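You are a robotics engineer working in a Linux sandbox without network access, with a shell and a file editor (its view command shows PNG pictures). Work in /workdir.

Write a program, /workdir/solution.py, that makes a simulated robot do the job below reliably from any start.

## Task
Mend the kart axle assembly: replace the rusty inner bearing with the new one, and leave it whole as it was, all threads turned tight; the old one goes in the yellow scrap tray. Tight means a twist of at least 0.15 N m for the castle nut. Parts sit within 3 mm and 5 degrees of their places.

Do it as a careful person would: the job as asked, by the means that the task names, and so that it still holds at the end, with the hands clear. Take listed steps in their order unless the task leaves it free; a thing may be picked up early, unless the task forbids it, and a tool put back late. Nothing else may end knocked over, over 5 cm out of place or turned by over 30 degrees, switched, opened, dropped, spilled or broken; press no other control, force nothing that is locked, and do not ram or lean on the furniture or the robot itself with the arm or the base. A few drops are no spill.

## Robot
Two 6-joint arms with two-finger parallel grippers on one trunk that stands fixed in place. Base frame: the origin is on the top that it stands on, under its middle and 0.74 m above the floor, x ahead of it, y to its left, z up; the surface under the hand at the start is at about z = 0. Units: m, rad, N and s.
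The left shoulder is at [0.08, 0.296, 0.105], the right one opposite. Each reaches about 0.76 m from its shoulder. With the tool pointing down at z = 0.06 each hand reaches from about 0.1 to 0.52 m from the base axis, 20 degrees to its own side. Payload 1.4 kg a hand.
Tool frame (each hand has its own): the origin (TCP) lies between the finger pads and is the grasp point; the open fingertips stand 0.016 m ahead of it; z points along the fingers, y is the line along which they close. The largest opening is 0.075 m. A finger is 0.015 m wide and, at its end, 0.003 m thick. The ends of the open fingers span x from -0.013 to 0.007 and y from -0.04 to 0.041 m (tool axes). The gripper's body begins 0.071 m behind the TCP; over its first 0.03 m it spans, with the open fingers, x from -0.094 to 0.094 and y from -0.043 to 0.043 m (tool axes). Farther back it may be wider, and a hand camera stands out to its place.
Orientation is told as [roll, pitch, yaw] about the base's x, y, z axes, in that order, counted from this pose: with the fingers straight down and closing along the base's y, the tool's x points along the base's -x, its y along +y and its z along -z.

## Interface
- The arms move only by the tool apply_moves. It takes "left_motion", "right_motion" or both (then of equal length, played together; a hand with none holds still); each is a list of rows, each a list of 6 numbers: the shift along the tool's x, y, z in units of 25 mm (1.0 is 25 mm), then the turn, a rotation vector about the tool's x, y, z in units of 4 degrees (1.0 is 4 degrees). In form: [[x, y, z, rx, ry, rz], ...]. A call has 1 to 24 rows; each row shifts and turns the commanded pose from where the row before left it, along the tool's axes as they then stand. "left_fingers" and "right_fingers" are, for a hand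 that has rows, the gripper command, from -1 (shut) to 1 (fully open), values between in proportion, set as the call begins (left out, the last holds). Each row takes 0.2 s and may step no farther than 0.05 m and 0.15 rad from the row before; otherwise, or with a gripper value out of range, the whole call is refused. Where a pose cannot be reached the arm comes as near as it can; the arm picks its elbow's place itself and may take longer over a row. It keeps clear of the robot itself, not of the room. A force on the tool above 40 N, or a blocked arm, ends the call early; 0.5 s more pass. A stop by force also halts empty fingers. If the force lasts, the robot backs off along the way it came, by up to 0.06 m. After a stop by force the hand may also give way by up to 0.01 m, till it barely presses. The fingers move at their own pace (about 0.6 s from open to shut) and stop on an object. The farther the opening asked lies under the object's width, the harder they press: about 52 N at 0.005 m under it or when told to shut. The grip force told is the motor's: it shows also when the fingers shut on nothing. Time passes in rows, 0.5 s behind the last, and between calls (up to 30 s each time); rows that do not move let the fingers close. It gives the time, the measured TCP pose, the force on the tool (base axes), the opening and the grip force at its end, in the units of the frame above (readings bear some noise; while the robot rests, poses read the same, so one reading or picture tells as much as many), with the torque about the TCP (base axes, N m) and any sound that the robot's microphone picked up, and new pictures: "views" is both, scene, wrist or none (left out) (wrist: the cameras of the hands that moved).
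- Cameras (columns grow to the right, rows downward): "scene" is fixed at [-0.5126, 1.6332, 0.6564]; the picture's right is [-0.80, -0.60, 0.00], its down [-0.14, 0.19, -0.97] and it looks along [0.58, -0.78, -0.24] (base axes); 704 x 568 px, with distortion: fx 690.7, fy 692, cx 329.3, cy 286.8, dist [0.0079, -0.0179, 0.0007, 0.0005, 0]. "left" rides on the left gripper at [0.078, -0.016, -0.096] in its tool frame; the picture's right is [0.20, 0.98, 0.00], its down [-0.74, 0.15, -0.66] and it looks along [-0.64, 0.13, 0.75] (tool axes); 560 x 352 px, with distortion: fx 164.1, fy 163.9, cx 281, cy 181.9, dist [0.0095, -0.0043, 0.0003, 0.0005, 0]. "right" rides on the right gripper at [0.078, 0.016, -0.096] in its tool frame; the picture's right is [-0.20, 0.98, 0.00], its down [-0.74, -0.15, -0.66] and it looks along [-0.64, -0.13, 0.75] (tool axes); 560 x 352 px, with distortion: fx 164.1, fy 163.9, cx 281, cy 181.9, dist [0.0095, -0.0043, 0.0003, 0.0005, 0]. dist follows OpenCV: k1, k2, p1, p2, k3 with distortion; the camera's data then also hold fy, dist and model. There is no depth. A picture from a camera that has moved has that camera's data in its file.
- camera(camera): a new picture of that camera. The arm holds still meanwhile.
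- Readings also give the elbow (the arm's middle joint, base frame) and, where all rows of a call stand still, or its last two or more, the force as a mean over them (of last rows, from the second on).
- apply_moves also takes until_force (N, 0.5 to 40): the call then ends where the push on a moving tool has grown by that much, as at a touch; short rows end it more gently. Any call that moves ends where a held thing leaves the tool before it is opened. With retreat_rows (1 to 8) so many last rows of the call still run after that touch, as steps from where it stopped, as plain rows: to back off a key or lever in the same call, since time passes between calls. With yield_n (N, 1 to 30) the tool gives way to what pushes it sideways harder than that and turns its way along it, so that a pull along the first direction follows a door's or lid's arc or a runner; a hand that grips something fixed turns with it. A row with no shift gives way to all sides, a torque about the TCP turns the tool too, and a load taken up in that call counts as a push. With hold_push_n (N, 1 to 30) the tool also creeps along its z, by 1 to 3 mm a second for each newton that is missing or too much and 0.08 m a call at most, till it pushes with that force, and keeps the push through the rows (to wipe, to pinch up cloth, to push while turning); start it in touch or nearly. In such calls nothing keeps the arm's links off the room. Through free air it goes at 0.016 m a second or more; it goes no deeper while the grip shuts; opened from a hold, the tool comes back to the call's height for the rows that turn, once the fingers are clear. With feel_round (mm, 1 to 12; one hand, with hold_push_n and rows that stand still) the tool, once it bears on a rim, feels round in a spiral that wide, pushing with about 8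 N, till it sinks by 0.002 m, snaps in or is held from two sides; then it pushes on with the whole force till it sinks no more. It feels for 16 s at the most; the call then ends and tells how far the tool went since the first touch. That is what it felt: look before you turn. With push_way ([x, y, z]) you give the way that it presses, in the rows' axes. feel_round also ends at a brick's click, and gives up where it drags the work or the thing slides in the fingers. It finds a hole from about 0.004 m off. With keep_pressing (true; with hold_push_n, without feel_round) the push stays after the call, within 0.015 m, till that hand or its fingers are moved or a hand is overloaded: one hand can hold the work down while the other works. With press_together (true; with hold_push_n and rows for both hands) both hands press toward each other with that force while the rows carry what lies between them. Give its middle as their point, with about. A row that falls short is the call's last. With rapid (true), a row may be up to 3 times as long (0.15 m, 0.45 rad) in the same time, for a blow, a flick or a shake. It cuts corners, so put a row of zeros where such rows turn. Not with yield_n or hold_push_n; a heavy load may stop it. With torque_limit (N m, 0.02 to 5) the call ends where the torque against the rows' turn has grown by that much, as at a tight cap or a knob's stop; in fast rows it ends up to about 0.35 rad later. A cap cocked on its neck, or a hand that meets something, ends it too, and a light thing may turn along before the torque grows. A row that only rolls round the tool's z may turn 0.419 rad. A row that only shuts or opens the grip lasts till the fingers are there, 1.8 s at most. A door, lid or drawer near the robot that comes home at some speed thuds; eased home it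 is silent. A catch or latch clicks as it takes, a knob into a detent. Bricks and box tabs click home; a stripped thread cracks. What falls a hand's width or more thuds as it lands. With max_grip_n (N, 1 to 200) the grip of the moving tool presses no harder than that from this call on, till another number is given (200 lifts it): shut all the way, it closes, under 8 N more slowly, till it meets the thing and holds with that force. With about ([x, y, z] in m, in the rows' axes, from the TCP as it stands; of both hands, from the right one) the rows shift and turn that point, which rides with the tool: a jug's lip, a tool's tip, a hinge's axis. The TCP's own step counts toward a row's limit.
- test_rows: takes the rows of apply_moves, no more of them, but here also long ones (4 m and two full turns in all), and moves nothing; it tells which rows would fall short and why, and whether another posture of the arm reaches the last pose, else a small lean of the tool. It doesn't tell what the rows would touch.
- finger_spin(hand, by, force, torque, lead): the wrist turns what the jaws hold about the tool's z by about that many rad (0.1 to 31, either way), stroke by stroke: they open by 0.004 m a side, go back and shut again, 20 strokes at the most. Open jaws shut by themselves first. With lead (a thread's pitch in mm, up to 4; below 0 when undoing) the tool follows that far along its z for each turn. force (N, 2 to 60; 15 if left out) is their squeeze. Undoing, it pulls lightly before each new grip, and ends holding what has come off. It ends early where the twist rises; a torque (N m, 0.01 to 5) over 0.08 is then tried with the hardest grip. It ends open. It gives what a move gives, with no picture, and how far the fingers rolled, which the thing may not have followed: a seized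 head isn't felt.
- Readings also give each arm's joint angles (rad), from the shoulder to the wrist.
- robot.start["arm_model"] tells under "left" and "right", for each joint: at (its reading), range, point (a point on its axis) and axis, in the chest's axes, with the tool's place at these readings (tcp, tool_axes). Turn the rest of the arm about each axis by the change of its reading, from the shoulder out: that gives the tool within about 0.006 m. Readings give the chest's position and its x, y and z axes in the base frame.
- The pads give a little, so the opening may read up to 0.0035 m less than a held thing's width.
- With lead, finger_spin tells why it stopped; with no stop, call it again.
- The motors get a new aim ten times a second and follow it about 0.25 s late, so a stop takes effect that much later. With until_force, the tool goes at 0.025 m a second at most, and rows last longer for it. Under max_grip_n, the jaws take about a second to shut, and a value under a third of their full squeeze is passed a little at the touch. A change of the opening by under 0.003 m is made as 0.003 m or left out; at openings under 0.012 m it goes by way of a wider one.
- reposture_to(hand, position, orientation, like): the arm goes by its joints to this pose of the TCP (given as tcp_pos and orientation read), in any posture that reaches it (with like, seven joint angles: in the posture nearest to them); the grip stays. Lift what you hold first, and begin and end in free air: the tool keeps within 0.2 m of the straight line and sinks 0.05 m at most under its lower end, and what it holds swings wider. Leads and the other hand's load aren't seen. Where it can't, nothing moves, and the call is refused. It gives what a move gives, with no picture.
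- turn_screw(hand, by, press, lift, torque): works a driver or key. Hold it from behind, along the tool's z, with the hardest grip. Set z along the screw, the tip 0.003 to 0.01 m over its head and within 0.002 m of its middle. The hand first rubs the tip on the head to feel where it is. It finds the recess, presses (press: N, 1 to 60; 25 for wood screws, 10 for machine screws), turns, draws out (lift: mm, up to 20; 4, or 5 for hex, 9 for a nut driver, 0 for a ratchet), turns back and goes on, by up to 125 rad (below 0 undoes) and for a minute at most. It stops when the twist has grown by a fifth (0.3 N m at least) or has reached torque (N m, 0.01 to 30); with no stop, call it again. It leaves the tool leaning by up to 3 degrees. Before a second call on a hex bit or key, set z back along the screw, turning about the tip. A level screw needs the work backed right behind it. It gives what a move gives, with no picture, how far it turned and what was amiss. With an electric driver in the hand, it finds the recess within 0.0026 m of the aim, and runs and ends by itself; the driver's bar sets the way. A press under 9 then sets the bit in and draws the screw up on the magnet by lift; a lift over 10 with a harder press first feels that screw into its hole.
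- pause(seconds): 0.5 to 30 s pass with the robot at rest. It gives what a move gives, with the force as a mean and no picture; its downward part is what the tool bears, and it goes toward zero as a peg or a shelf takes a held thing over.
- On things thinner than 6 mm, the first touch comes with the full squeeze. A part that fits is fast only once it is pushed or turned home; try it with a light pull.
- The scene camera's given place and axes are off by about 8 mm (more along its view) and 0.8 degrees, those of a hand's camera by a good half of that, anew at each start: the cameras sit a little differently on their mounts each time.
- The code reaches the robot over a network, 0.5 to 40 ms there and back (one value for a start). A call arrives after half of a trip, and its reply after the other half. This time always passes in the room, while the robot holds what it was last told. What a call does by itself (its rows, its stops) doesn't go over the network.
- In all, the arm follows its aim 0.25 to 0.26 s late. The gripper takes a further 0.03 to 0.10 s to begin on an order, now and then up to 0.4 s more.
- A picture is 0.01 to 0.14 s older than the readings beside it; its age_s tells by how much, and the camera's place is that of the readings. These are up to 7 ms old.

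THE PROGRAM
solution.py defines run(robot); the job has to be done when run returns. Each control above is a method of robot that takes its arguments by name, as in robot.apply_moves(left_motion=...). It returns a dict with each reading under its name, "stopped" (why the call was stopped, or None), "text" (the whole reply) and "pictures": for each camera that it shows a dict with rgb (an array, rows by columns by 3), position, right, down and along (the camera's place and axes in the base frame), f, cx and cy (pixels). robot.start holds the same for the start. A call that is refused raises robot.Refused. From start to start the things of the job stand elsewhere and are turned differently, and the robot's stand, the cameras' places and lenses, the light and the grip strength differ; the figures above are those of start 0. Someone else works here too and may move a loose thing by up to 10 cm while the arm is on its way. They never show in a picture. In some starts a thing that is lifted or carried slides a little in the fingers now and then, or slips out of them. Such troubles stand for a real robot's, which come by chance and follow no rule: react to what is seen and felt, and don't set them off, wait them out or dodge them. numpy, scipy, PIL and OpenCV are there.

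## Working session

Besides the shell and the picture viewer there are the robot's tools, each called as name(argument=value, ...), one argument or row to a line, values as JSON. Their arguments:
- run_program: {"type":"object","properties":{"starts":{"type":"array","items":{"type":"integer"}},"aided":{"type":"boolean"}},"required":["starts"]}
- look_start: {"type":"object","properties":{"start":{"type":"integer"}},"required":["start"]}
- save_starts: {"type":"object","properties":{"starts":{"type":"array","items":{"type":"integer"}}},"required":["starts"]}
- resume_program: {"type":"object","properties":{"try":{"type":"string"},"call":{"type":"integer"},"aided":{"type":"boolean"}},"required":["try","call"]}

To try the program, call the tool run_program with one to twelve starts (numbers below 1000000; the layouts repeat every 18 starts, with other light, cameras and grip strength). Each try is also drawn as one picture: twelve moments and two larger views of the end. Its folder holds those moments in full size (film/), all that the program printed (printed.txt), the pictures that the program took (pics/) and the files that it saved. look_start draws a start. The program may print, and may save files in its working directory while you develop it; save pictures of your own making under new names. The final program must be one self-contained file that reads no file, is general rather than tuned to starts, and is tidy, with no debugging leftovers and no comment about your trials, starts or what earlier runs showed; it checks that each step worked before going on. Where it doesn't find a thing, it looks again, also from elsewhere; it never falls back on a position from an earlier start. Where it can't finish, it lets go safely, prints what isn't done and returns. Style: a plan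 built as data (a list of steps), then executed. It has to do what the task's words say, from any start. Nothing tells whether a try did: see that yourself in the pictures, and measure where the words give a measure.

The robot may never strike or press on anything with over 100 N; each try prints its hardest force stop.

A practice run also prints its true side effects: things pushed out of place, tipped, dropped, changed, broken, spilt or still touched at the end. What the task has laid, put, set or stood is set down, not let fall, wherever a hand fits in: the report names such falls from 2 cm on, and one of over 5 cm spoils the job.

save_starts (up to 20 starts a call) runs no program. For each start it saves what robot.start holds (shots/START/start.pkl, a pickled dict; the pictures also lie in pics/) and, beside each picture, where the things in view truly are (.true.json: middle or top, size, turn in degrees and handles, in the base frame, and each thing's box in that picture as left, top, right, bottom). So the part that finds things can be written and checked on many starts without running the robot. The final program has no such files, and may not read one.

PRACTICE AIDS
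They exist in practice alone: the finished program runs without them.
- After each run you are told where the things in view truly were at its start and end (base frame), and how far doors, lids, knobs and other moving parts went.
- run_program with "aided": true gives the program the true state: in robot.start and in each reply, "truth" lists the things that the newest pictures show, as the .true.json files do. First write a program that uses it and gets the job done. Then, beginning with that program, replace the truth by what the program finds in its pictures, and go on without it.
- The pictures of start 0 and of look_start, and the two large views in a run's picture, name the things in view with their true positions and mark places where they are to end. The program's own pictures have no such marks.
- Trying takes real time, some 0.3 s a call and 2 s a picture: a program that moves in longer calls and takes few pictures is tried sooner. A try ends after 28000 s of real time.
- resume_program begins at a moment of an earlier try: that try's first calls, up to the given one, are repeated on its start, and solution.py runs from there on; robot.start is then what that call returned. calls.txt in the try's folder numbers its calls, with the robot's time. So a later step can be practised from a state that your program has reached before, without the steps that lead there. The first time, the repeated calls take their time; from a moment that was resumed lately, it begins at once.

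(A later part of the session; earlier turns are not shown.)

```bash
cd /workdir && cat dev/p4.py
```

```text
# ---------------------------------------------------------------- what is where

TABLE = lattice(0.35, 0.01, *FLAT)


class Bench:
    """What is known of the things on the table."""

    def __init__(self):
        self.turn = 0.0         # of the base plate
        self.mounted = [OLD, SPACER, HUB, OUTER, COLLAR, NUT, CAP]
        self.lying = {}         # where the other parts were last known to be
        self.laid = {}          # the hand, yaw and lean with which they were set down, if they have not stirred
        self.fallen = set()     # parts that were lost at some time
        self.axes = defaultdict(lambda: UP)     # the way in which each part's top points
        self.undone = 0.0       # how far the nut is up its thread
        self.flats = 0.0        # a yaw at which the jaws meet the nut's flats
        self.studs = 0.0        # the bearing of the hub's studs as they were found
        self.tray, self.tray_share = None, 0.0
        self.bare = np.zeros(len(TABLE))    # how much more often each cell showed wood than something unknown
        self.heaps = []         # the unknown things, as thin drums

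    def seat(self, part):
        return UP * (part.seat + (self.undone if part is NUT else 0.0))

    def top(self):
        return max([AXLE_TIP] + [self.seat(part)[2] + part.height for part in self.mounted])

    def tilt(self, part):
        """Quarter turns by which a part is from upright."""
        return round(1 - self.axes[part][2])

    def hold(self, part):
        """The height of the fingertips that take a part from the table."""
        return min(part.hold, part.radius - 0.006) if self.tilt(part) == 1 else part.hold

    def drums(self, *ignored):
        """The axle, the parts, the tray and the base plate as upright drums."""
        places = {**{part: self.seat(part) for part in self.mounted}, **self.lying}
        drums = AXLE + [drum for part, place in places.items() if part not in ignored for drum in part.drums(place)]
        if self.tray is not None and "tray" not in ignored:
            drums += [(*(0.55 * self.tray.mean(0) + 0.45 * corner)[:2], 0.04, 0, TRAY_TOP) for corner in self.tray]
        if "plate" not in ignored:
            tiles = (np.mgrid[:4, :4].reshape(2, -1).T - 1.5) * PLATE_HALF / 2 @ spin(UP * self.turn).T[:2, :2]
            drums += [(*tile, 0.022, 0, PLATE_TOP) for tile in tiles]
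        return drums

    def outline(self, eye):
        return stand_outline(eye, self.turn, self.drums("plate"), HUB in self.mounted)

    def put(self, part, point):
        """Notes that a part lies on the table at a point or, without one, that it is on the axle."""
        self.remove(part)
        if point is None:
            self.mounted.append(part)
            self.axes[part] = UP
        else:
            self.lying[part] = at(point, 0.0)

    def remove(self, part):
        self.mounted = [other for other in self.mounted if other is not part]
        self.lying.pop(part, None)
        self.laid.pop(part, None)

    def note_part(self, view, part):
        """Looks for a part in a picture; tells whether it was found."""
        hint, covers = self.lying.get(part), self.drums(part, "tray") if part is OLD else self.drums(part)
        found = find_part(view, part, covers, self.heaps, hint, [Pose()] + part.on_side() * (part in self.fallen))
        if found:
            place, axis = found
            self.axes[part] = axis if axis @ self.axes[part] > -0.5 else -axis
            if part not in self.laid or np.linalg.norm(place - hint) > 0.0035:
                self.put(part, place)
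        return bool(found)

    def note_tray(self, view):
        """Looks for the tray in a picture; tells whether it was seen well."""
        share, corners = find_tray(view, self.drums("tray", OLD))
        if max(0.3, min(self.tray_share, 0.7)) < share < 1.2:
            self.tray, self.tray_share = corners, share
            return share > 0.7
        return False

    def note_unknown(self, views, robot_drums):
        """Maps what is neither wood nor a known thing, and takes it to be heaps with steep sides."""
        self.bare = np.zeros(len(TABLE))
        for view in views:
            pixels = view.project(TABLE)
            seen = view.shows(pixels) & ~hidden(view.pose.p, TABLE, self.drums() + robot_drums, 0.008)
            self.bare += seen * (2 * view.sample(view.coloured("wood"), pixels[None])[0] - 1)
        unknown = binary_opening((self.bare < -1.5).reshape(math.isqrt(len(TABLE)), -1), np.ones((2, 2)))
        depths = distance_transform_edt(unknown, 0.01).ravel()
        self.heaps = [(*cell[:2], 0.002, 0, min(0.015 + 2.5 * depth, 0.27)) for cell, depth in zip(TABLE, depths) if depth]

    def is_bare(self, point, radius):
        distance = np.linalg.norm(TABLE - point, axis=1)
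        return (self.bare[distance < radius + 0.005] > 0).mean() > 0.9 and (self.bare[distance < 0.065] < 0).mean() < 0.06

    def is_in_tray(self, part):
        return part in self.lying and cv2.pointPolygonTest(np.float32(self.tray[:, :2]), tuple(self.lying[part][:2]), True) > 0.01


# ---------------------------------------------------------------- the job

# Places from which the base plate is measured: ahead of the axle, inward of it, height, yaw and lean.
VIEWPOINTS = [(-0.06, 0, 0.19, 0, 0.25), (0.01, 0, 0.19, 0, 0.3), (-0.02, 0.08, 0.17, -0.6, 0.15), (-0.02, -0.08, 0.17, 0.7, 0.15),
              (-0.09, -0.09, 0.06, 0, 0.3), (-0.09, 0, 0.12, 0, 0), (0, 0, 0.17, 0, 0.35)]
# Places from which the table is searched, and the place of an idle hand: distance from the foot, inward bearing, height, lean.
LOOKOUTS = [(0.21, 0.8, 0.22, 0.15), (0.21, 0.45, 0.22, 0.1), (0.21, 1.15, 0.22, 0.1), (0.32, 0.45, 0.19, 0.3), (0.33, 0.95, 0.19, 0.3)]
REST = (0.2, 0.0, 0.33, 0.9)
# Turns of the hand away from the line to its foot, best first.
TURNS = [0, 0.3, -0.3, 0.6, -0.6, 0.9, -0.9, 1.2, -1.2, 1.5, -1.5]
# Leans with which a part is merely shifted on the table.
ANY_LEANS = [0.3, 0.0, 0.55]
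SIXTH = math.pi / 3


class Job:
    """The steps of the repair. Each can be begun again after a mishap."""

    def __init__(self, robot):
        self.hands = [Hand(robot, "right"), Hand(robot, "left")]    # the one nearer the axle first
        self.hand = None
        self.bench = Bench()
        self.reserved = np.zeros((0, 3))    # room that parked parts have to leave free
        self.survey = []                    # the first pictures of the table
        self.missing = None                 # a part that is lost and not yet found again

    # Getting about

    def robot_drums(self):
        right, left = (hand.foot() for hand in self.hands)
        mast = (right + left) / 2 - [0.06, 0, 0]
        return [(*right[:2], 0.055, 0, 0.15), (*left[:2], 0.055, 0, 0.15), (*mast[:2], 0.05, 0, 0.05), (*mast[:2], 0.04, 0, 0.095),
                (mast[0] - 0.015, mast[1], 0.022, 0, 1.0)]

    def swing(self, goal, opening=None):
        """Swings the hand about its foot toward a pose, high enough to clear all that is known."""
        hand, drums = self.hand, np.array(self.bench.drums() + self.bench.heaps)
        start, end = hand.polar(hand.pose()), hand.polar(goal)
        way = np.linspace(start, end, 2 + int(np.linalg.norm((end - start) * [1, 0.33, 1, 0.16, 0.16]) / 0.02))
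        width = max(hand.width, opening or 0.0)
        heights = [stop[2] + overlap(hand.bulk(hand.posed(*stop), width), drums, 0.015) for stop in way]
        highs = maximum_filter1d(heights, 3)
        way[:, 2] = np.minimum(np.maximum.accumulate(highs), np.maximum.accumulate(highs[::-1])[::-1])
        poses = [hand.posed(*stop) for stop in way] + [Pose(at(goal.p, heights[-1]), goal.R)]
        hand.bias, hand.snapped = np.r_[UP * np.clip(-hand.lag(), 0.0, 0.012), 0, 0, 0], False
        hand.move(*map(hand.stretched, poses), opening=opening)

    def travel(self, goal, opening=None):
        self.swing(goal, opening)
        if math.hypot(*goal.minus(self.hand.pose())[:2]) > 0.03:
            raise Mishap("the arm was stopped on its way")

    def stand_at(self, place):
        distance, inward, z, lean = place
        self.swing(self.hand.posed(distance, inward * self.hand.inward, z, 0.0, lean), OPEN)

    def rest(self):
        self.stand_at(LOOKOUTS[0])
        self.stand_at(REST)
        self.hand = None

    def wake(self, hand):
        """Makes this the working hand."""
        if self.hand is not hand:
            if self.hand:
                self.rest()
            self.hand = hand
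            self.stand_at(LOOKOUTS[0])

    def use(self, hand):
        self.wake(hand)
        if not hand.calibrated:
            self.calibrate()

    def has_room(self, hand, pose, part, *ignored):
        """Whether a hand, opened for a part, can come down to a pose."""
        points, above = hand_points(pose, part.gap), pose.shifted(UP * 0.06)
        return (not overlap(points, self.bench.drums(part, *ignored) + self.robot_drums() + self.bench.heaps, 0.006)
                and not hand.has_spurned(pose) and hand.reaches(pose, above)
                and (hand is not self.hand or hand.is_allowed(above, pose)))

    # Looking

    def calibrate(self):
        """Measures the working hand against the base plate from several sides."""
        hand, views = self.hand, []
        for ahead, inward, z, turn, lean in VIEWPOINTS:
            yaw = hand.radial(ORIGIN)
            point = ahead * heading(yaw) + inward * hand.inward * heading(yaw + math.pi / 2) + z * UP
            place = hand.polar(Pose(point, aim(yaw + turn * hand.inward, lean)))
            pose = hand.posed(max(place[0], 0.21), *place[1:])
            if overlap(hand_points(pose, OPEN), self.robot_drums(), 0.005):
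                continue
            self.swing(pose, OPEN)
            if not hand.seat_known:
                hand.learn_seat()
            view = hand.picture()
            if hand.sight(view, self.bench.outline) or (not views and self.find_turn(view)):
                views.append(view)
        if len(views) < 4 or not hand.seat_known:
            hand.forget(hand.calibration.origin.p)
            raise Mishap("the base plate was not seen well enough")
        hand.calibrated = True
        return views

    def find_turn(self, view):
        """Tries the base plate at other angles, unless a hand has measured it already."""
        if not any(hand.calibrated for hand in self.hands):
            for self.bench.turn in np.radians([15, -15, 30, -30, 45, 0]):
                if self.hand.sight(view, self.bench.outline):
                    return True
        return False

    def views_of_table(self, hint=None):
        """Pictures from above a place, then from ever more places, by either hand."""
        for hand in sorted(self.hands, key=lambda hand: hand is not self.hand):
            self.use(hand)
            if hint is not None:
                distance, radial = hand.polar(Pose(hint))[:2]
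                for aside in (0.0, 0.25, -0.25):
                    inward = np.clip(radial * hand.inward + aside, 0.3, 1.3)
                    self.stand_at((np.clip(distance - 0.02, 0.21, 0.42), inward, 0.16, 0.15))
                    yield hand.picture()
            for place in LOOKOUTS:
                self.stand_at(place)
                yield hand.picture()

    def locate(self, part):
        """Searches for a part; one that was lost at the axle may be on it."""
        hint = self.bench.lying.get(part)
        at_axle = hint is not None and np.linalg.norm(hint) < 0.05
        if at_axle and (self.feels_on_axle(part) if part is COLLAR else self.sees_on_axle(part)):
            self.bench.put(part, None)
        elif not any(self.bench.note_part(view, part) for view in self.views_of_table(hint)):
            if not (at_axle and self.feels_on_axle(part)):
                raise Mishap(f"the {part.name} was not found") if hint is None else Lost(part, hint)
            self.bench.put(part, None)

    def sees_on_axle(self, part):
        self.swing(self.hand.stretched(grasp(ORIGIN, AXLE_TIP + 0.035, self.hand.radial(ORIGIN), 0.3)))
        return shows_on_axle(self.sight(), part, self.bench.seat(part))

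    def feels_on_axle(self, part):
        lean = self.use_for_axle(self.axle_leans(part))
        hand, yaw = self.hand, self.hand.radial(ORIGIN)
        self.hover_over_axle(part, yaw, lean)
        with suppress(Mishap):
            self.grip_on_axle(part, yaw, lean)
        felt = hand.load and hand.let_go()
        self.withdraw()
        return bool(felt)

    def locate_tray(self):
        hint = None if self.bench.tray is None else self.bench.tray.mean(0)
        self.bench.tray_share = 0.0
        if not any(self.bench.note_tray(view) for view in self.views_of_table(hint)):
            raise Mishap("the scrap tray was not found")

    # Choosing how to hold and where to put

    def nut_swing(self, hand, lean):
        """The two yaws between which a hand can work the nut, if there are any."""
        radial = hand.radial(ORIGIN)
        for span in (2 * SIXTH, SIXTH):
            for low in sorted(self.bench.flats + SIXTH * np.arange(-4, 4), key=lambda low: abs(low + span / 2 - radial))[:2]:
                poses = [grasp(ORIGIN, z, yaw, lean) for z in (NUT.seat, AXLE_TIP + 0.02) for yaw in (low, low + span / 2, low + span)]
                if hand.reaches(*poses) and not any(overlap(hand_points(pose, NUT.gap), self.robot_drums(), 0.01) for pose in poses):
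                    return low, low + span
        return None

    def axle_leans(self, part):
        """For each hand that can take a part off the axle and put it on, the leans with which it can."""
        leans = {}
        for hand, lean in product(self.hands, part.lean + np.arange(0, 0.65 - part.lean, 0.1)):
            poses = [grasp(ORIGIN, z + part.hold, hand.radial(ORIGIN), lean) for z in (part.seat, AXLE_TIP + 0.03)]
            if self.nut_swing(hand, lean) if part is NUT else hand.reaches(*poses):
                leans.setdefault(hand, []).append(lean)
        return leans or {self.hands[0]: [part.lean]}

    def choose_grip(self, part, point, leans, *ignored):
        """A hand, a yaw and one of that hand's leans with room at a point of the table, if there are any."""
        bench = self.bench
        grips = [grip for grip in [bench.laid.get(part)] if grip and grip[0] in leans]
        for hand in leans:
            grips += [(hand, hand.radial(point) + turn, lean) for turn, lean in product(TURNS, leans[hand])]
        if bench.tilt(part) == 1:
            along = [bearing(sign * bench.axes[part]) for sign in (-1, 1)]
            grips = [(hand, yaw, lean) for yaw in along for hand in leans for lean in leans[hand]]
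        for hand, yaw, lean in grips:
            if self.has_room(hand, grasp(point, point[2] + bench.hold(part), yaw, lean), part, *ignored):
                return hand, yaw, lean
        return None

    def tray_spot(self):
        return at(self.bench.tray.mean(0), TRAY_FLOOR)

    def free_spot(self, suits):
< truncated lines 302-429 >
...nd.pose().p[2] > 0.02:
            hand.move(hand.pose())
            self.bench.put(hand.let_go(), None)
            raise Mishap(f"the {part.name} does not come off")

    def grip_on_axle(self, part, yaw, lean):
        """Grips the topmost part; for the thin collar the fingertips feel for the bearing under it first."""
        hand, depth = self.hand, 0.007 * (part is COLLAR)
        pose = grasp(ORIGIN, part.seat + part.hold, yaw, lean)
        hand.go(grasp(ORIGIN, part.seat + part.height + 0.006, yaw, lean), 0.0015, 3)
        left = hand.lower(pose.shifted(-UP * depth)) - depth
        if left > 0.004:
            raise Mishap(f"the fingers met something above the {part.name}")
        hand.trim(pose.shifted(UP * (left if depth else max(left, 0.0))), 0.0007, 4)
        hand.take(part, self.bench.seat(part) + UP * (left + part.hold) * bool(depth))

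    def offer(self, seat, yaw, slack=0.004):
        """Lowers the load over the axle to a seat, feeling round wherever it is stopped short; gives its offset there."""
        hand, load, offset = self.hand, self.hand.load, ORIGIN
        self.travel(load.tool(UP * (self.bench.top() + 0.018), yaw))
        hand.go(load.tool(UP * (self.bench.top() + 0.006), yaw), 0.0008, 5)
        for _ in range(4):
            left = hand.lower(load.tool(offset + UP * (seat - 0.006), yaw)) - 0.006
            if left < slack:
                return offset
            if not hand.feel_round(offset + UP * (seat + left), yaw):
                break
            offset = at(hand.load_place(), 0.0)
        hand.move(load.tool(UP * (self.bench.top() + 0.022), yaw), step=0.007)
        if load.part is CAP and CAP in self.bench.fallen and seat + left > AXLE_TIP - 0.008:
            load.tilt = 2
        raise Mishap(f"the {load.part.name} does not go on")

    def withdraw(self):
        self.hand.rise(self.bench.top() + 0.04 - self.hand.pose().p[2])

    def leave_on_axle(self, part):
        """Takes the open hand away and looks whether the part has stayed."""
        self.bench.put(part, None)
        self.withdraw()
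        if not shows_on_axle(self.sight(), part, self.bench.seat(part)):
            self.bench.put(part, ORIGIN)
            self.locate(part)
        if part not in self.bench.mounted:
            raise Mishap(f"the {part.name} did not stay on the axle")

    # The castle nut

    def nut_pose(self, yaw, lean, pull=0.0):
        return grasp(ORIGIN, NUT.seat + max(NUT.hold, self.bench.undone - 0.001) + pull, yaw, lean)

    def stroke(self, start, end, lean, pull=0.0, step=0.14, **options):
        """Turns the hand about the axle."""
        yaws = np.linspace(start, end, 1 + math.ceil(abs(end - start) / step))[1:]
        return self.hand.move(*(self.nut_pose(yaw, lean, pull) for yaw in yaws), **options)

    def grip_nut(self, lean, end):
        """Turns the open jaws to one end of their swing and grips the nut by its flats; gives the swing."""
        hand, widths = self.hand, []
        swing = self.nut_swing(hand, lean) or (self.bench.flats, self.bench.flats + SIXTH)
        inward = (swing[1 - end] - swing[end]) / abs(swing[1] - swing[0])
        for yaw in swing[end] + inward * SIXTH * np.arange(3) / 3:
            self.close_on_nut(yaw, lean)
            if not widths and hand.width < NUT.width + 0.0008:
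                return swing
            widths.append(hand.width * np.exp(6j * yaw))
            hand.let_go()
        self.bench.flats = np.angle(-sum(widths)) / 6
        swing = self.nut_swing(hand, lean) or (self.bench.flats, self.bench.flats + SIXTH)
        self.close_on_nut(swing[end], lean)
        return swing

    def close_on_nut(self, yaw, lean):
        hand = self.hand
        self.stroke(attitude(hand.pose())[0], yaw, lean)
        hand.trim(self.nut_pose(yaw, lean), 0.001, 2)
        hand.take(NUT, self.bench.seat(NUT))

    def nut_is_loose(self, yaw, lean):
        """Pulls lightly at the nut."""
        hand = self.hand
        before = hand.pose().p[2]
        hand.move(self.nut_pose(yaw, lean, 0.011), step=0.005)
        if hand.pose().p[2] - before > 0.0035:
            return True
        hand.move(self.nut_pose(yaw, lean), step=0.01)
        return False

    def unscrew(self, lean):
        """Turns the nut till it comes off; gives the yaw at which the hand holds it."""
        hand, bench = self.hand, self.bench
        swing = self.nut_swing(hand, lean)
        if swing is None:
            raise Mishap("no hand can turn the castle nut")
        self.hover_over_axle(NUT, swing[0], lean)
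        hand.go(self.nut_pose(swing[0], lean), 0.001, 3)
        turned = 0.0
        while turned < 9 * math.tau:
            low, high = self.grip_nut(lean, 0)
            self.stroke(low, high + 0.01, lean, 0.002)
            turned += high - low
            bench.undone = min(THREAD, bench.undone + PITCH * (high - low) / math.tau)
            if bench.undone > THREAD - 0.0011 and self.nut_is_loose(high, lean):
                bench.undone = THREAD
                return high
            hand.let_go()
        raise Mishap("the castle nut does not come off")

    def screw_on(self):
        """Sets the nut on its thread and turns it till it is tight."""
        hand, bench, lean = self.hand, self.bench, self.hand.load.lean
        low, high = self.nut_swing(hand, lean) or (bench.flats, bench.flats + SIXTH)
        self.offer(NUT.seat + THREAD, high, 0.0025)
        bench.undone, travel = THREAD, 0.0
        bench.put(NUT, None)
        while travel < THREAD + 2.5 * PITCH:
            ran = self.stroke(high, low, lean, -0.002, 0.05 if bench.undone < 0.0016 else 0.14, torque_limit=0.3)
            yaw = attitude(hand.pose())[0]
            travel += PITCH * (high - yaw) / math.tau
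            bench.undone = max(0.0, THREAD - travel)
            tight = not ran and self.tighten(yaw, lean)
            hand.move(self.nut_pose(attitude(hand.pose())[0], lean))
            hand.let_go()
            if tight and bench.undone < 0.002:
                bench.undone = 0.0
                return
            if tight:
                raise Mishap("the castle nut jams before it is down")
            low, high = self.grip_nut(lean, 1)
        raise Mishap("the castle nut does not get tight")

    def tighten(self, yaw, lean):
        """Twists on by degrees; tells whether the nut holds against a firm twist."""
        for twist in np.radians(np.arange(1, 9)):
            self.hand.move(self.nut_pose(yaw - twist, lean))
            if self.hand.reading("ft_torque")[2] > 0.5:
                return True
        return False

    # The steps

    def draw_back(self):
        """Takes both hands toward the trunk, away from what stands beside them."""
        for self.hand in self.hands:
            pose = self.hand.pose()
            self.hand.move(pose.shifted(-0.07 * unit(at(pose.p, 0.0))))
            self.hand.move(self.hand.posed(0.21, 0.3 * self.hand.inward, 0.21, 0.0, 0.25))
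        self.hand = None

    def find_assembly(self):
        """Finds the hub, gives it to the nearer hand and measures that hand against it."""
        self.bench = Bench()
        for hand in self.hands:
            hand.forget(ORIGIN)
        for place in LOOKOUTS[:3]:
            sightings = []
            for self.hand in self.hands:
                self.stand_at(place)
                sightings += [(self.hand, point) for point in candidates(self.hand.picture(), HUB, HUB.seat)[:1]]
            if sightings:
                break
        else:
            raise Mishap("the hub was not found")
        main, hub = min(sightings, key=lambda seen: np.linalg.norm(seen[1] - seen[0].foot()))
        self.hands.sort(key=lambda hand: hand is not main)
        for hand in self.hands:
            hand.forget(-hub)
        self.hand = self.hands[1]
        self.rest()
        self.wake(main)
        self.survey = self.calibrate()
        self.hands[1].forget(at(main.foot() - main.chain.points[0], 0.0))
        self.bench.flats = self.bench.turn
        self.bench.studs = find_studs(self.survey, self.bench.drums())

    def find_supplies(self):
        """Finds the new bearing and the tray, and keeps the hands' room at both free of parked parts."""
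        bench = self.bench
        for view in self.survey:
            bench.note_tray(view)
        any(bench.note_part(view, NEW) for view in self.survey)
        bench.note_unknown(self.survey, self.robot_drums())
        if NEW not in bench.lying:
            self.locate(NEW)
        if bench.tray is None:
            self.locate_tray()
        bench.note_unknown(self.survey, self.robot_drums())
        self.use(self.hands[0])
        for part, point, ignored in ((NEW, bench.lying[NEW], ()), (OLD, self.tray_spot(), ("tray",))):
            grip = self.choose_grip(part, point, self.axle_leans(part), *bench.mounted, *ignored)
            if grip:
                self.reserved = np.vstack([self.reserved, hand_points(grasp(point, point[2], *grip[1:]), part.gap)])

    def fetch(self, part, leans=None):
        """Gets a part into a hand, upright and with a fresh grip."""
        for _ in range(5):
            if self.hand.load:
                self.park()
            take = self.take_off if part in self.bench.mounted else self.pick_up
            take(part, dict.fromkeys(self.hands, TIPPING_LEANS[:1]) if self.bench.tilt(part) else leans or self.axle_leans(part))
            if self.hand.load.is_ready:
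                return
        raise Mishap(f"the {part.name} does not stand up")

    def set_aside(self, part):
        if part in self.bench.mounted or self.bench.tilt(part):
            self.fetch(part)
        if self.hand.load:
            self.park()

    def scrap(self, part):
        bench = self.bench
        if not bench.is_in_tray(part):
            leans = self.axle_leans(part)
            grip = self.choose_grip(part, self.tray_spot(), leans, "tray")
            self.fetch(part, grip and {grip[0]: [lean for lean in leans[grip[0]] if lean >= grip[2]]})
            self.carry_to_tray()
        if not bench.is_in_tray(part):
            raise Mishap(f"the {part.name} is not in the tray")
        bench.remove(part)

    def carry_to_tray(self):
        """Takes a fresh look at the tray and stands the load in its middle."""
        hand = self.hand
        for back in (0.05, 0.09, 0.02):
            spot = self.tray_spot()
            self.travel(hand.load.tool(spot - back * heading(hand.radial(spot)) + UP * 0.08, hand.radial(spot)))
            if self.bench.note_tray(hand.picture()):
                return self.set_down(self.tray_spot(), hand.radial(self.tray_spot()))
        self.park()
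        self.locate_tray()
        raise Mishap("the scrap tray was not where it had been")

    def mount(self, part):
        self.fetch(part)
        self.offer(part.seat, self.hand.radial(ORIGIN))
        self.leave_on_axle(self.hand.let_go())

    def align(self, part):
        """Turns the hub back on the axle till its studs stand as they did."""
        lean = self.use_for_axle(self.axle_leans(part))
        hand, yaw = self.hand, self.hand.radial(ORIGIN)
        for tolerance in np.radians([1.8, 2.2, 2.6, 3, 3.5, 4]):
            studs = find_studs([self.hover_over_axle(part, yaw, lean)], self.bench.drums())
            turned = sum(other.turned[part] for other in self.hands)
            error = np.clip(math.remainder(self.bench.studs + turned - studs, math.pi / 2) - turned, -0.7, 0.7)
            if abs(error) < tolerance:
                return
            self.grip_on_axle(part, yaw - error / 2, lean)
            hand.go(Pose(ORIGIN, spin(UP * error)) * hand.pose(), 0.001, 3)
            hand.let_go()
            self.withdraw()
        raise Mishap("the hub does not stand as it did")

    def screw(self, part):
        self.fetch(part)
        self.screw_on()
        self.leave_on_axle(part)

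    def press(self, part):
        self.fetch(part)
        hand, yaw = self.hand, self.hand.radial(ORIGIN)
        offset = self.offer(part.seat, yaw)
        if not hand.snapped:
            hand.lower(hand.load.tool(offset + UP * (part.seat - 0.006), yaw), 0.046)
        if not hand.snapped:
            raise Mishap(f"the {part.name} does not snap home")
        self.leave_on_axle(hand.let_go())

    def lift_clear(self):
        hand = self.hand
        if hand.load and hand.load.part in self.bench.mounted:
            hand.let_go()
        point = hand.pose().p
        if math.hypot(*point[:2]) < 0.03:
            self.withdraw()
        elif point[2] < 0.12:
            hand.rise(0.04)

    def recover(self, problem):
        """Lifts the hand clear after a mishap, and searches for a part that is lost."""
        if isinstance(problem, Lost):
            self.bench.put(problem.part, problem.place)
            self.bench.fallen.add(problem.part)
            self.missing = problem.part
        if self.hand:
            self.lift_clear()
        if self.missing:
            self.locate(self.missing)
            self.missing = None

    def stand_down(self):
        """Sets down what is still held and takes the hand away."""
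        if self.hand:
            self.lift_clear()
            if self.hand.load:
                self.park()
            self.rest()


PLAN = [
    ("draw the hands back", Job.draw_back),
    ("find the axle assembly", Job.find_assembly),
    ("find the new bearing and the scrap tray", Job.find_supplies),
    ("pull off the dust cap", Job.set_aside, CAP),
    ("unscrew the castle nut", Job.set_aside, NUT),
    ("lift off the collar", Job.set_aside, COLLAR),
    ("lift out the outer bearing", Job.set_aside, OUTER),
    ("lift off the hub", Job.set_aside, HUB),
    ("lift off the spacer", Job.set_aside, SPACER),
    ("put the rusty bearing in the scrap tray", Job.scrap, OLD),
    ("fit the new bearing", Job.mount, NEW),
    ("fit the spacer", Job.mount, SPACER),
    ("fit the hub", Job.mount, HUB),
    ("turn the hub as it was", Job.align, HUB),
    ("fit the outer bearing", Job.mount, OUTER),
    ("fit the collar", Job.mount, COLLAR),
    ("screw the castle nut tight", Job.screw, NUT),
    ("press on the dust cap", Job.press, CAP),
    ("take the hands clear", Job.stand_down),
]


def attempt(job, robot, action, *arguments):
    """Does a step, again after a mishap; gives None or what went wrong last."""
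    problem = None
    for _ in range(6):
        try:
            if problem:
                job.recover(problem)
            action(job, *arguments)
            return None
        except (Mishap, robot.Refused) as error:
            problem = error
    return problem


def run(robot):
    job = Job(robot)
    for index, (_, action, *arguments) in enumerate(PLAN):
        problem = attempt(job, robot, action, *arguments)
        if problem:
            attempt(job, robot, Job.stand_down)
            print(f"Stopped: {problem}. Not done: " + "; ".join(step[0] for step in PLAN[index:]))
            return
```

```bash
cd /workdir && sed -n 298,432p dev/p4.py
```

```text
    def tray_spot(self):
        return at(self.bench.tray.mean(0), TRAY_FLOOR)

    def free_spot(self, suits):
        """A place near the axle where the hand can set its load down, if possible one that suits, and the hand's yaw there."""
        hand, load, drums = self.hand, self.hand.load, self.bench.drums()
        spots = [spot for spot in lattice(0.3, 0.02, *FLAT) if spot[0] < 0.125 and 0.2 < np.linalg.norm(spot - hand.foot()) < 0.48
                 and 0.1 < hand.radial(spot) * hand.inward < 1.5 and self.bench.is_bare(spot, load.part.radius)
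                 and not overlap(spot + circle(load.part.radius, 0.0, 20), drums, 0.02)
                 and not overlap(self.reserved, load.part.drums(spot), 0.015)]
        choices = sorted(product(spots, TURNS[:7] if load.is_ready else TURNS), key=lambda c: np.linalg.norm(c[0]) + 0.07 * abs(c[1]))
        for choosy, (spot, turn) in product((True, False), choices):
            yaw = hand.radial(spot) + turn
            poses = [load.tool(spot, yaw)] + [grasp(spot, 0.005, yaw, TIPPING_LEANS[0])] * (choosy and load.tilt > 0)
            if (not any(overlap(hand_points(pose, load.part.gap), drums, 0.012) for pose in poses)
                    and (not choosy or suits(spot)) and all(self.has_room(hand, pose, load.part) for pose in poses)):
                return spot, yaw
        raise Mishap(f"there is no free place for the {load.part.name}")

    # Taking and setting down

    def pick_up(self, part, leans):
        """Takes a part from the table; where the given leans have no room, it or a neighbour is shifted first."""
        lying = self.bench.lying
        for _ in range(3):
            if self.lift(part, leans):
                return
            place = lying[part]
            near = sorted(lying, key=lambda other: np.linalg.norm(lying[other] - place))
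            near = [other for other in near[:3] if np.linalg.norm(lying[other] - place) < 0.15]
            shifted = next((other for other in near if self.lift(other, dict.fromkeys(self.hands, ANY_LEANS))), None)
            if shifted is None:
                break
            self.park(lambda spot: self.choose_grip(part, spot, leans) if shifted is part else np.linalg.norm(spot - place) > 0.15)
            self.bench.laid.pop(shifted, None)
        for hand in self.hands:
            hand.spurned.clear()
        raise Lost(part, lying[part])

    def lift(self, part, leans):
        """Lifts a part after a close look at it, or a second look from elsewhere; tells whether there was room."""
        bench, confirmed = self.bench, False
        for _ in range(8):
            point, axis = bench.lying[part], bench.axes[part]
            grip = self.choose_grip(part, point, leans)
            if grip is None:
                return False
            hand, yaw, lean = grip
            if hand is not self.hand or not hand.calibrated:
                self.use(hand)
                continue
            hand.spurned.append(grasp(point, bench.hold(part), yaw, lean))
            self.travel(grasp(point, part.height + 0.04, yaw, lean), part.gap)
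            seen = bench.note_part(hand.picture(), part)
            if (seen or confirmed) and np.linalg.norm(bench.lying[part] - point) < 0.006 and axis @ bench.axes[part] > 0.97:
                self.close_on(part, bench.lying[part], yaw, lean)
                hand.spurned.pop()
                return True
            hand.spurned.pop()
            if not seen:
                self.locate(part)
                confirmed = np.linalg.norm(bench.lying[part] - point) < 0.006
        raise Mishap(f"the {part.name} could not be approached")

    def close_on(self, part, point, yaw, lean):
        """Grips a part on the table; for a flat one the fingertips feel for the table first."""
        hand, flat = self.hand, part.hold < 0.003
        pose = grasp(point, 0.0 if flat else self.bench.hold(part), yaw, lean)
        hand.go(grasp(point, part.height + 0.005, yaw, lean), 0.001)
        depth = 0.007 * flat
        left = hand.lower(pose.shifted(-UP * depth)) - depth
        if left > 0.0045:
            raise Mishap(f"the fingers met something beside the {part.name}")
        table = left * flat
        hand.trim(pose.shifted(UP * left), tries=4)
        hand.take(part, at(point, table))
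        hand.load.tilt = self.bench.tilt(part)
        if hand.load.tilt and lean >= ANY_LEANS[-1]:
            hand.load.tip()
        self.bench.remove(part)
        hand.rise(0.025, 0.01)

    def set_down(self, point, yaw):
        """Stands the load on the table or in the tray, lets go and looks whether it stands there."""
        hand, load, part = self.hand, self.hand.load, self.hand.load.part
        hand.spurned.append(load.tool(point, yaw))
        self.travel(load.tool(point + UP * 0.035, yaw))
        hand.go(load.tool(point + UP * 0.022, yaw), 0.002, 3)
        if hand.lower(load.tool(point - UP * 0.01, yaw)) > 0.024 and not load.balked:
            load.balked = True
            raise Mishap(f"the {part.name} met something on the way down")
        hand.spurned.pop()
        self.bench.put(part, hand.load_place())
        self.bench.axes[part] = (UP, -heading(yaw), -UP)[load.tilt]
        hand.let_go()
        hand.rise(part.height - part.hold + 0.04)
        if load.is_ready:
            self.bench.laid[part] = hand, yaw, load.lean
            if not self.bench.note_part(hand.picture(), part):
                raise Lost(part, point)

    def park(self, suits=lambda spot: True):
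        self.set_down(*self.free_spot(suits))

    def hover_over_axle(self, part, yaw, lean):
        self.travel(grasp(ORIGIN, self.bench.top() + 0.02, yaw, lean), part.gap)
        return self.sight()

    def sight(self):
        view = self.hand.picture()
        self.hand.sight(view, self.bench.outline)
        return view

    def use_for_axle(self, leans):
        """Makes the first of these hands the working one; gives its best lean."""
        self.use(next(iter(leans)))
        return leans[self.hand][0]

    def take_off(self, part, leans):
        """Takes the topmost part off the axle."""
        lean = self.use_for_axle(leans)
        hand, yaw = self.hand, self.hand.radial(ORIGIN)
        if part is NUT:
            yaw = self.unscrew(lean)
        else:
            self.hover_over_axle(part, yaw, lean)
            self.grip_on_axle(part, yaw, lean)
        self.bench.remove(part)
        clear = hand.load.tool(UP * (self.bench.top() + 0.022), yaw)
        hand.bias[2] = 0.0
        hand.move(clear, step=0.007)
        if clear.p[2] - hand.pose().p[2] > 0.02:
            hand.move(hand.pose())
            self.bench.put(hand.let_go(), None)
            raise Mishap(f"the {part.name} does not come off")
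```

```bash
cd /workdir && cat dev/p2b.py dev/p2c.py
```

```text
# ---------------------------------------------------------------- the parts

@dataclass(eq=False)
class Part:
    """A round part. Lengths are in m, heights count from its bottom."""

    name: str
    steps: list     # (radius, bottom, top) of each step of its outside
    rings: list     # radii of further circles on its top
    colour: str
    patch: tuple    # (radius, height) of a circle that shows this colour
    seat: float     # height of its bottom on the axle
    hold: float     # height of the fingertips that hold it
    width: float    # what the opening reads then
    gap: float      # opening with which the fingers come and go
    least: float    # agreement with a picture from which it counts as found
    lean: float = 0.3
    weights: tuple = (1, 1, 0.8)    # of the tones whose edges outline it

    @property
    def radius(self):
        return max(step[0] for step in self.steps)

    @property
    def height(self):
        return self.steps[-1][2]

    def drums(self, p):
        return [(p[0], p[1], radius, p[2] + bottom, p[2] + top) for radius, bottom, top in self.steps]

    def on_side(self):
        """The poses in which it can lie on its side over the origin."""
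        along_x = Pose((-self.height / 2, 0, self.radius), spin([0, math.pi / 2, 0]))
        rolls = len(self.steps) == 1 and self.height > 1.5 * self.radius
        return [Pose(R=spin(UP * yaw)) * along_x for yaw in np.radians(np.arange(0, 180, 6)) if rolls]

    def outline(self, eye):
        """Points and tangents of the edges that show from an eye in the part's own frame."""
        points, tangents = [], []
        for radius, z in [(s[0], z) for s in self.steps for z in s[1:]] + [(r, self.height) for r in self.rings]:
            out = circle(1.0, 0.0, int(12 + 1000 * radius))
            points.append(out * radius + UP * z)
            tangents.append(np.cross(UP, out))
        for radius, bottom, top in self.steps:
            for sign in (-1, 1):
                angle = bearing(eye) + sign * math.acos(min(1.0, radius / math.hypot(*eye[:2])))
                z = np.arange(bottom + 0.002, top - 0.001, 0.004)
                points.append(heading(angle) * radius + z[:, None] * UP)
                tangents.append(np.tile(UP, (len(z), 1)))
        points, tangents = np.vstack(points), np.vstack(tangents)
        seen = ~hidden(eye, points, self.drums((0, 0, 0)), -0.0004)
        return points[seen], tangents[seen]


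CAP = Part("dust cap", [(0.0253, 0, 0.047)], [], "grey", (0.014, 0.049), 0.085, 0.018, 0.0503, OPEN, 0.55, weights=(2, 2, 0.8))
NUT = Part("castle nut", [(0.0127, 0, 0.0138)], [], "brass", (0.008, 0.008), 0.111, 0.002, 0.023, 0.04, 0.55, weights=(1, 2, 0.2))
COLLAR = Part("collar", [(0.0127, 0, 0.009)], [0.008], "black", (0.0103, 0.009), 0.101, 0.001, 0.024, 0.034, 0.68)
OUTER = Part("outer bearing", [(0.0162, 0, 0.008), (0.02, 0.008, 0.016)], [0.016, 0.0107, 0.0076], "black", (0.0133, 0.016), 0.085, 0.0105, 0.038, 0.054, 0.58)
HUB = Part("hub", [(0.05, 0.0086, 0.0117), (0.026, 0.0117, 0.047), (0.023, 0.047, 0.055)], [0.017], "red", (0.045, 0.012), 0.038, 0.034, 0.0506, 0.062, 0.55)
SPACER = Part("spacer", [(0.0126, 0, 0.0365)], [0.0102], "brass", (0.006, 0.018), 0.048, 0.021, 0.0239, 0.04, 0.68)
OLD = Part("rusty bearing", [(0.021, 0, 0.012)], [0.019, 0.0127, 0.0102], "rust", (0.019, 0.007), 0.036, 0.0025, 0.04, 0.056, 0.55, lean=0.5)
NEW = Part("new bearing", [(0.021, 0, 0.012)], [0.0188, 0.0124], "blue", (0.0156, 0.012), 0.036, 0.001, 0.04, 0.056, 0.6, lean=0.5)


def agreement(view, part, pose, shifts, softness, covers=()):
    """How well the picture's edges agree with a part's outline at a pose, for each of several shifts (1 at best)."""
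    points, tangents = part.outline(pose.inverse()(view.pose.p))
    points, tangents = pose(points), tangents @ pose.R.T
    pixels, normals = view.normals(points, tangents)
    keep = view.shows(pixels) & ~hidden(view.pose.p, points, covers, 0.001)
    if keep.sum() < max(12, 0.3 * len(keep)):
        return np.zeros(len(shifts))
    xx, xy, yy = np.moveaxis(view.sample(view.slopes(part.weights), view.project(points[keep] + shifts[:, None])), -1, 0)
    u, v = normals[keep].T
    across = xx * u * u + 2 * xy * u * v + yy * v * v
    return ((2 * across - xx - yy) / np.sqrt((xx + yy + 1e-6) * (xx + yy + softness ** 2))).mean(1)


def lattice(reach, step, *axes):
    """Shifts on a grid along some axes."""
    line = np.arange(-round(reach / step), round(reach / step) + 1) * step
    return np.stack(np.meshgrid(*[line] * len(axes)), -1).reshape(-1, len(axes)) @ np.array(axes, float)


def fit_part(view, part, pose, reach, axes, covers=()):
    """Shifts a part along some axes to where the picture shows it; gives its pose and the agreement there."""
    for span, step, softness in ((reach, 0.001, 0.04), (0.0015, 0.00025, 0.15)):
        shifts = lattice(span, step, *axes)
        pose = pose.shifted(shifts[agreement(view, part, pose, shifts, softness, covers).argmax()])
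    return pose, agreement(view, part, pose, np.zeros((1, 3)), 0.04, covers)[0]


# ---------------------------------------------------------------- finding things

TRAY_AREA, TRAY_FLOOR, TRAY_TOP = 0.012, 0.004, 0.028
CELL = 0.002
PLAN_VIEW = lattice(0.45, CELL, *FLAT).reshape(451, 451, 3)


def from_above(view, colour, z, covers=()):
    """A level grid about the camera, and where on it the picture shows a colour."""
    points = PLAN_VIEW + at(view.pose.p, z)
    pixels = view.project(points)
    mask = view.sample(view.coloured(colour), pixels) * view.shows(pixels)
    mask[mask > 0] *= ~hidden(view.pose.p, points[mask > 0], covers, 0.004)
    return points, mask


def candidates(view, part, bottom, covers=()):
    """Places where a part's colour shows in a patch of its size, best first."""
    points, mask = from_above(view, part.colour, bottom + part.patch[1], covers)
    size = round((1.6 * part.radius + 0.005) / CELL)
    distance = np.hypot(*np.mgrid[-size - 1:size + 2, -size - 1:size + 2])
    inner, outer = (np.maximum(0, 1 - np.abs(distance - radius)) for radius in (part.patch[0] / CELL, size))
    share = cv2.filter2D(mask, -1, inner / inner.sum() - outer / outer.sum())
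    share[(np.linalg.norm(points - view.pose.p, axis=2) > 0.5) | (np.linalg.norm(points, axis=2) > 0.45)] = 0
    peaks = []
    while len(peaks) < 5 and share.max() > 0.22:
        row, column = np.unravel_index(share.argmax(), share.shape)
        peaks.append(at(points[row, column], 0.0))
        cv2.circle(share, (int(column), int(row)), size // 2, 0, -1)
    return peaks


def colour_share(view, part, pose):
    return view.sample(view.coloured(part.colour), view.project(pose(circle(*part.patch, 24)))[None]).mean()


def find_part(view, part, covers, heaps, hint, postures):
    """Where a part is on the table, clear of other things, and its axis; places near the hint count for more."""
    best, found = 0.0, None
    for guess, posture in product(candidates(view, part, 0.0, covers) + ([] if hint is None else [hint]), postures):
        pose, score = fit_part(view, part, posture.shifted(guess), 0.012, FLAT, covers)
        place, axis = pose.p - posture.p, pose.R[:, 2]
        if hint is not None:
            score += max(0.0, 0.1 - np.linalg.norm(place - hint))
        clear = overlap(place[None], AXLE + heaps, 0.02) < 0.1 and overlap(place[None], covers, 0.002) < 0.01
        if (score > max(best, part.least if axis[2] > 0.5 else 0.64) and clear
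                and np.linalg.norm(place) > part.radius + 0.018 and colour_share(view, part, Pose(place)) > 0.2):
            best, found = score, (place, axis)
    return found


def shows_on_axle(view, part, seat):
    shaft = [] if part in (NUT, CAP) else [(0, 0, 0.006, OLD.seat, AXLE_TIP)]
    pose, score = fit_part(view, part, Pose(seat), 0.002, FLAT, shaft)
    return score + colour_share(view, part, pose) > 1.0


def find_studs(views, covers):
    """The bearing of the hub's four studs, which show against its red flange."""
    points = np.vstack([circle(STUD_CIRCLE, FLANGE_TOP + z, 720) for z in (0.004, 0.009, 0.014)])
    pale = seen = 0
    for view in views:
        pixels = view.project(points)
        backed = np.linalg.norm(view.on_level(pixels, FLANGE_TOP)[:, :2], axis=1) < FLANGE_RADIUS - 0.002
        clear = backed & view.shows(pixels) & ~hidden(view.pose.p, points, [drum for drum in covers if drum[2] < STUD_CIRCLE])
        pale += ((1 - view.sample(view.coloured("red"), pixels[None])[0]) * clear).reshape(-1, 180).sum(0)
        seen += clear.reshape(-1, 180).sum(0)
    return gaussian_filter1d(pale / np.maximum(seen, 1), 10, mode="wrap").argmax() * math.tau / 720


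def find_tray(view, covers):
    """The share of the yellow tray that the picture shows, and the corners of that piece."""
    inside = True
    for z in (0.002, TRAY_TOP):
        points, mask = from_above(view, "yellow", z, covers)
        mask = np.uint8((mask > 0.5) & (np.linalg.norm(points, axis=2) < 0.45))
        count, labels, stats, _ = cv2.connectedComponentsWithStats(cv2.morphologyEx(mask, cv2.MORPH_CLOSE, np.ones((5, 5))))
        if count < 2:
            return 0.0, None
        patch = np.uint8(labels == 1 + stats[1:, cv2.CC_STAT_AREA].argmax())
        inside &= cv2.fillConvexPoly(patch, cv2.convexHull(cv2.findNonZero(patch)), 1) > 0
    if not inside.any():
        return 0.0, None
    corners = cv2.boxPoints(cv2.minAreaRect(np.float32(points[inside][:, :2])))
    return inside.sum() * CELL ** 2 / TRAY_AREA, np.c_[corners, np.zeros(4)]
```

```bash
cd /workdir && cat dev/p3.py
```

```text
# ---------------------------------------------------------------- one hand

BIAS_LIMIT = np.array([0.012, 0.012, 0.025, 0.07, 0.07, 0.07])
# Leans with which a toppled part is taken up and set down again.
TIPPING_LEANS = (0.6, -0.75)


@dataclass
class Load:
    """A part between the fingers."""

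    part: Part
    offset: np.ndarray  # of the point under its middle, in tool axes
    yaw: float          # of the tool as it gripped
    lean: float         # with which the tool sets it down
    tilt: int = 0       # quarter turns by which it then is from upright, its top toward the wrist
    balked: bool = False    # whether it was stopped on the way down to the table

    @property
    def is_ready(self):
        return self.tilt == 0 and self.lean > -0.2

    def tool(self, point, yaw):
        """The tool's pose that sets the part on a point."""
        axes = aim(yaw, self.lean)
        return Pose(point - axes @ self.offset, axes)

    def tip(self):
        """Has the tool lean far back, so that the part is set down a quarter turn nearer to upright."""
        tall, wide = np.roll([self.part.height / 2, self.part.radius], self.tilt)
        middle, angle = self.offset + tall * aim(0.0, self.lean)[2], self.lean - TIPPING_LEANS[1]
        self.lean, self.tilt = TIPPING_LEANS[1], self.tilt - 1
        self.offset = middle - (tall * math.cos(angle) + wide * math.sin(angle)) * aim(0.0, self.lean)[2]

    def points(self, pose):
        rings = [circle(radius, z, 20) for radius in (self.part.radius, self.part.radius / 2) for z in (0.0, self.part.height)]
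        return pose(self.offset) + np.vstack(rings)


class Hand:
    """Moves one arm to true poses in the frame of the axle's base plate."""

    def __init__(self, robot, side):
        self.robot, self.side, self.reply = robot, side, robot.start
        self.inward = 1 if side == "right" else -1
        self.chain = Chain(robot.start, side)
        self.q = np.array(self.reading("joint angles"))[JOINTS]
        self.command, self.bias = self.read_pose(), np.zeros(6)
        self.given_seat = self.command.inverse() * View(robot.start["pictures"][side]).pose
        self.load, self.snapped = None, False
        self.spurned = []   # poses that were tried in vain
        self.turned = defaultdict(float)    # how far it has turned each part about the upright
        self.forget(ORIGIN)

    def forget(self, origin):
        """Begins the calibration anew, with the robot's origin about at this place."""
        self.calibration = Calibration(self.chain, origin)
        self.play, self.slack = 0.0, np.zeros(6)
        self.seat_known = self.calibrated = False

    # Where it is and where it can go

    def reading(self, name):
        return self.reply[f"{self.side}_{name}"]

    @property
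    def width(self):
        return self.reading("gripper_width")

    def read_pose(self):
        return Pose(self.reading("tcp_pos"), Rotation.from_euler("xyz", self.reading("orientation")).as_matrix() @ DOWN)

    def correction(self, q):
        return self.calibration.frames(q, self.play, slack=self.slack)[0]

    def pose(self):
        return self.correction(self.q) * self.read_pose()

    def lag(self):
        """How far the tool is above its command; it presses down with about 0.85 N for each mm."""
        return self.read_pose().p[2] - self.command.p[2]

    def presses(self, lag):
        """Whether the tool is held up by this much; unless the force shows it too, friction is allowed for."""
        return self.lag() > lag + (0.0 if self.reading("force")[2] > 3.5 else 0.01)

    def foot(self):
        return at(self.calibration.frames(self.q, 0.0)[1][0], 0.0)

    def radial(self, point):
        return bearing(point - self.foot())

    def polar(self, pose):
        """A pose as distance and bearing from the arm's foot, height, yaw from that bearing, and lean."""
        yaw, lean = attitude(pose)
        radial = self.radial(pose.p)
        return np.array([math.hypot(*(pose.p - self.foot())[:2]), radial, pose.p[2], math.remainder(yaw - radial, math.tau), lean])

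    def posed(self, distance, radial, z, turn, lean):
        return Pose(at(self.foot() + distance * heading(radial), z), aim(radial + turn, lean))

    def as_read(self, pose):
        """What the motors read when the tool truly is at a pose, and the room that the joints then have."""
        q = self.q
        for _ in range(3):
            read = self.correction(q).inverse() * pose
            q, room = self.chain.solve(read)
            if room == -1.0:
                break
        return read, room

    def reaches(self, *poses):
        return all(self.as_read(pose)[1] >= 0.04 for pose in poses)

    def stretched(self, pose):
        """The pose with as much more lean as the arm needs to reach it."""
        yaw, lean = attitude(pose)
        return next(filter(self.reaches, (Pose(pose.p, aim(yaw, lean + more)) for more in np.arange(0, 0.5, 0.05))), pose)

    def is_allowed(self, *poses):
        """Whether the robot would go through these poses without coming too near itself; a refusal is kept in mind."""
        reads = [self.command] + [self.as_read(pose)[0] for pose in poses]
        steps = [before.inverse() * after for before, after in zip(reads, reads[1:])]
        rows = [np.r_[step.p / 0.025, np.degrees(turn_of(step.R)) / 4].tolist() for step in steps]
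        refused = "fall short" in self.robot.test_rows(**{f"{self.side}_motion": rows})["text"]
        if refused:
            self.spurned.append(poses[-1])
        return not refused

    def has_spurned(self, pose):
        return any(np.abs(pose.minus(tried) * [1, 1, 1, 0.1, 0.1, 0.1]).max() < 0.008 for tried in self.spurned)

    def load_place(self):
        return self.pose()(self.load.offset)

    def bulk(self, pose, width):
        points = hand_points(pose, width)
        return np.vstack([points, self.load.points(pose)]) if self.load else points

    # Moving

    def call(self, control, **arguments):
        self.reply = {**self.reply, **getattr(self.robot, control)(**arguments)}
        q = np.array(self.reading("joint angles"))[JOINTS]
        self.play = float(np.clip(self.play + (q[0] - self.q[0]) / 0.002, -1, 1))
        self.slack = self.slack * math.exp(-np.abs(q - self.q).max() / 0.3)
        self.q = q
        self.snapped |= any(line.startswith("heard") and "snap" in line for line in self.reply["text"].splitlines())
        return self.reply

    def rows_to(self, goal, step):
        """Rows from the commanded pose to a goal; they lie on the robot's grid of 0.1 mm and 0.01 degrees."""
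        start, rows = self.command, []
        whole = turn_of(start.R.T @ goal.R)
        count = max(1, math.ceil(np.linalg.norm(goal.p - start.p) / step), math.ceil(np.linalg.norm(whole) / min(5 * step, 0.147)))
        for share in np.arange(1, count + 1) / count:
            shift = np.round((start.p + share * (goal.p - start.p) - self.command.p) @ self.command.R, 4)
            turn = np.round(np.degrees(turn_of(self.command.R.T @ start.R @ spin(share * whole))), 2)
            self.command = self.command * Pose(shift, spin(np.radians(turn)))
            rows.append(np.r_[shift / 0.025, turn / 4].tolist())
        return rows

    def play_rows(self, rows, opening=None, **options):
        """Runs rows; tells whether they ran to their end."""
        if opening is not None:
            options[f"{self.side}_fingers"] = float(np.clip(2 * opening / OPEN - 1, -1, 1))
        for first in range(0, len(rows), 24):
            reply = self.call("apply_moves", **{f"{self.side}_motion": rows[first:first + 24]}, **options)
            cut_short = reply["stopped"] or "out of reach" in reply["text"]
            if cut_short:
                self.command = self.read_pose()
            if self.load and self.width < 0.7 * self.load.part.width:
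                self.command, place = self.read_pose(), self.load_place()
                raise Lost(self.let_go(), place)
            if cut_short:
                return False
        return True

    def move(self, *poses, step=0.03, **options):
        goals = [self.as_read(pose)[0].nudged(self.bias) for pose in poses]
        return self.play_rows([row for goal in goals for row in self.rows_to(goal, step)], **options)

    def trim(self, pose, tolerance=0.0006, tries=8):
        """Works off what friction and sag leave between the tool and the pose that it was sent to."""
        for _ in range(tries):
            error = pose.minus(self.pose())
            if np.linalg.norm(error[:3]) < tolerance and np.linalg.norm(error[3:]) < 15 * tolerance:
                break
            self.bias = np.clip(self.bias + 0.8 * error, -BIAS_LIMIT, BIAS_LIMIT)
            self.move(pose, step=0.01)

    def go(self, pose, tolerance=0.0006, tries=8):
        if not self.move(pose, step=0.01):
            raise Mishap("the arm was stopped")
        self.trim(pose, tolerance, tries)

    def lower(self, goal, press=0.008):
        """Sinks to a pose in short legs, or till it presses on something or snaps home; gives the height that is left."""
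        left = asked = self.pose().p[2] - goal.p[2]
        tilt = self.bias[3:].copy()
        while left > 0.0005:
            leg = min(0.006, left + 0.001)
            asked -= leg
            moved = self.move(goal.shifted(UP * asked), step=0.0035)
            error = goal.minus(self.pose())
            sunk, left = left + error[2], -error[2]
            self.bias[:2] = np.clip(self.bias[:2] + 0.5 * error[:2], -0.007, 0.007)
            if not moved or self.snapped or (self.presses(press) and sunk < leg / 2):
                self.bias[2:] = 0.0, *tilt
                self.move(goal.shifted(UP * left))
                return left
            if self.presses(0.01):
                self.bias[3:] = np.clip(self.bias[3:] + 0.8 * error[3:], -0.12, 0.12)
        self.bias[2] += asked
        return left

    def feel_round(self, point, yaw):
        """Presses the load lightly on what has stopped it at a point and slides it in a spiral; tells whether it sank."""
        for turns in np.arange(1, 73).reshape(3, 24) / 8:
            self.move(*(self.load.tool(point + heading(math.tau * turn) * (0.003 + 0.0011 * turn) - UP * 0.005, yaw) for turn in turns))
            place = self.load_place()
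            if place[2] < point[2] - 0.002:
                break
        self.move(self.load.tool(place, yaw))
        return place[2] < point[2] - 0.002

    def rise(self, height, step=0.015):
        self.play_rows(self.rows_to(self.as_read(self.pose().shifted(UP * height))[0].nudged(self.bias), step))

    def set_fingers(self, opening):
        self.play_rows([[0.0] * 6], opening=opening, max_grip_n=200)

    def take(self, part, point):
        """Shuts the fingers on a part that stands on a point."""
        self.set_fingers(0.0)
        excess = self.width - part.width
        if not -0.002 < excess < 0.004:
            self.set_fingers(part.gap)
            raise Lost(part, point) if excess < 0 else Mishap(f"the fingers did not close on the {part.name}")
        self.load = Load(part, self.pose().inverse()(point) * [1, 0, 1], *attitude(self.pose()))

    def let_go(self):
        load, self.load = self.load, None
        self.turned[load.part] += math.remainder(attitude(self.pose())[0] - load.yaw, math.tau)
        self.set_fingers(load.part.gap)
        return load.part

    # Seeing

    def picture(self):
        """A picture with the camera's expected pose, and the hand and its load masked out."""
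        view = View(self.call("camera", camera=self.side)["pictures"][self.side])
        view.shot = {"q": self.q, "play": self.play, "seat": self.given_seat, "tool": self.read_pose()}
        self.place(view)
        for body in (finger(-1, self.width), finger(1, self.width), PALM):
            view.block(body, self.calibration.seat(self.given_seat))
        if self.load:
            view.block(self.load.points(self.pose()))
        return view

    def place(self, view):
        view.pose = self.correction(self.q) * view.shot["tool"] * self.calibration.seat(self.given_seat)

    def learn_seat(self):
        """Finds how the camera sits on the hand from the fingers' outline."""
        shots = []
        for opening in (OPEN, 0.025, 0.05):
            self.set_fingers(opening)
            view = self.picture()
            view.blocked[:] = 0
            shots.append((view, self.given_seat, self.width))
        self.set_fingers(OPEN)
        share, fit = fit_seat(shots)
        self.seat_known = share > 0.5
        if self.seat_known:
            self.calibration.seat_fit = fit
            self.calibration.learn()

    def sight(self, view, outline):
        """Corrects the calibration and the view's pose by the base plate; tells whether that was seen."""
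        expected, spread = self.calibration.expect(view.shot)
        share, fit = fit_stand(view, expected, spread, outline)
        if share > 0.6:
            self.slack = self.calibration.learn(dict(view.shot, about=expected, information=fit[0], goal=fit[1]))
            self.place(view)
        return share > 0.6
```

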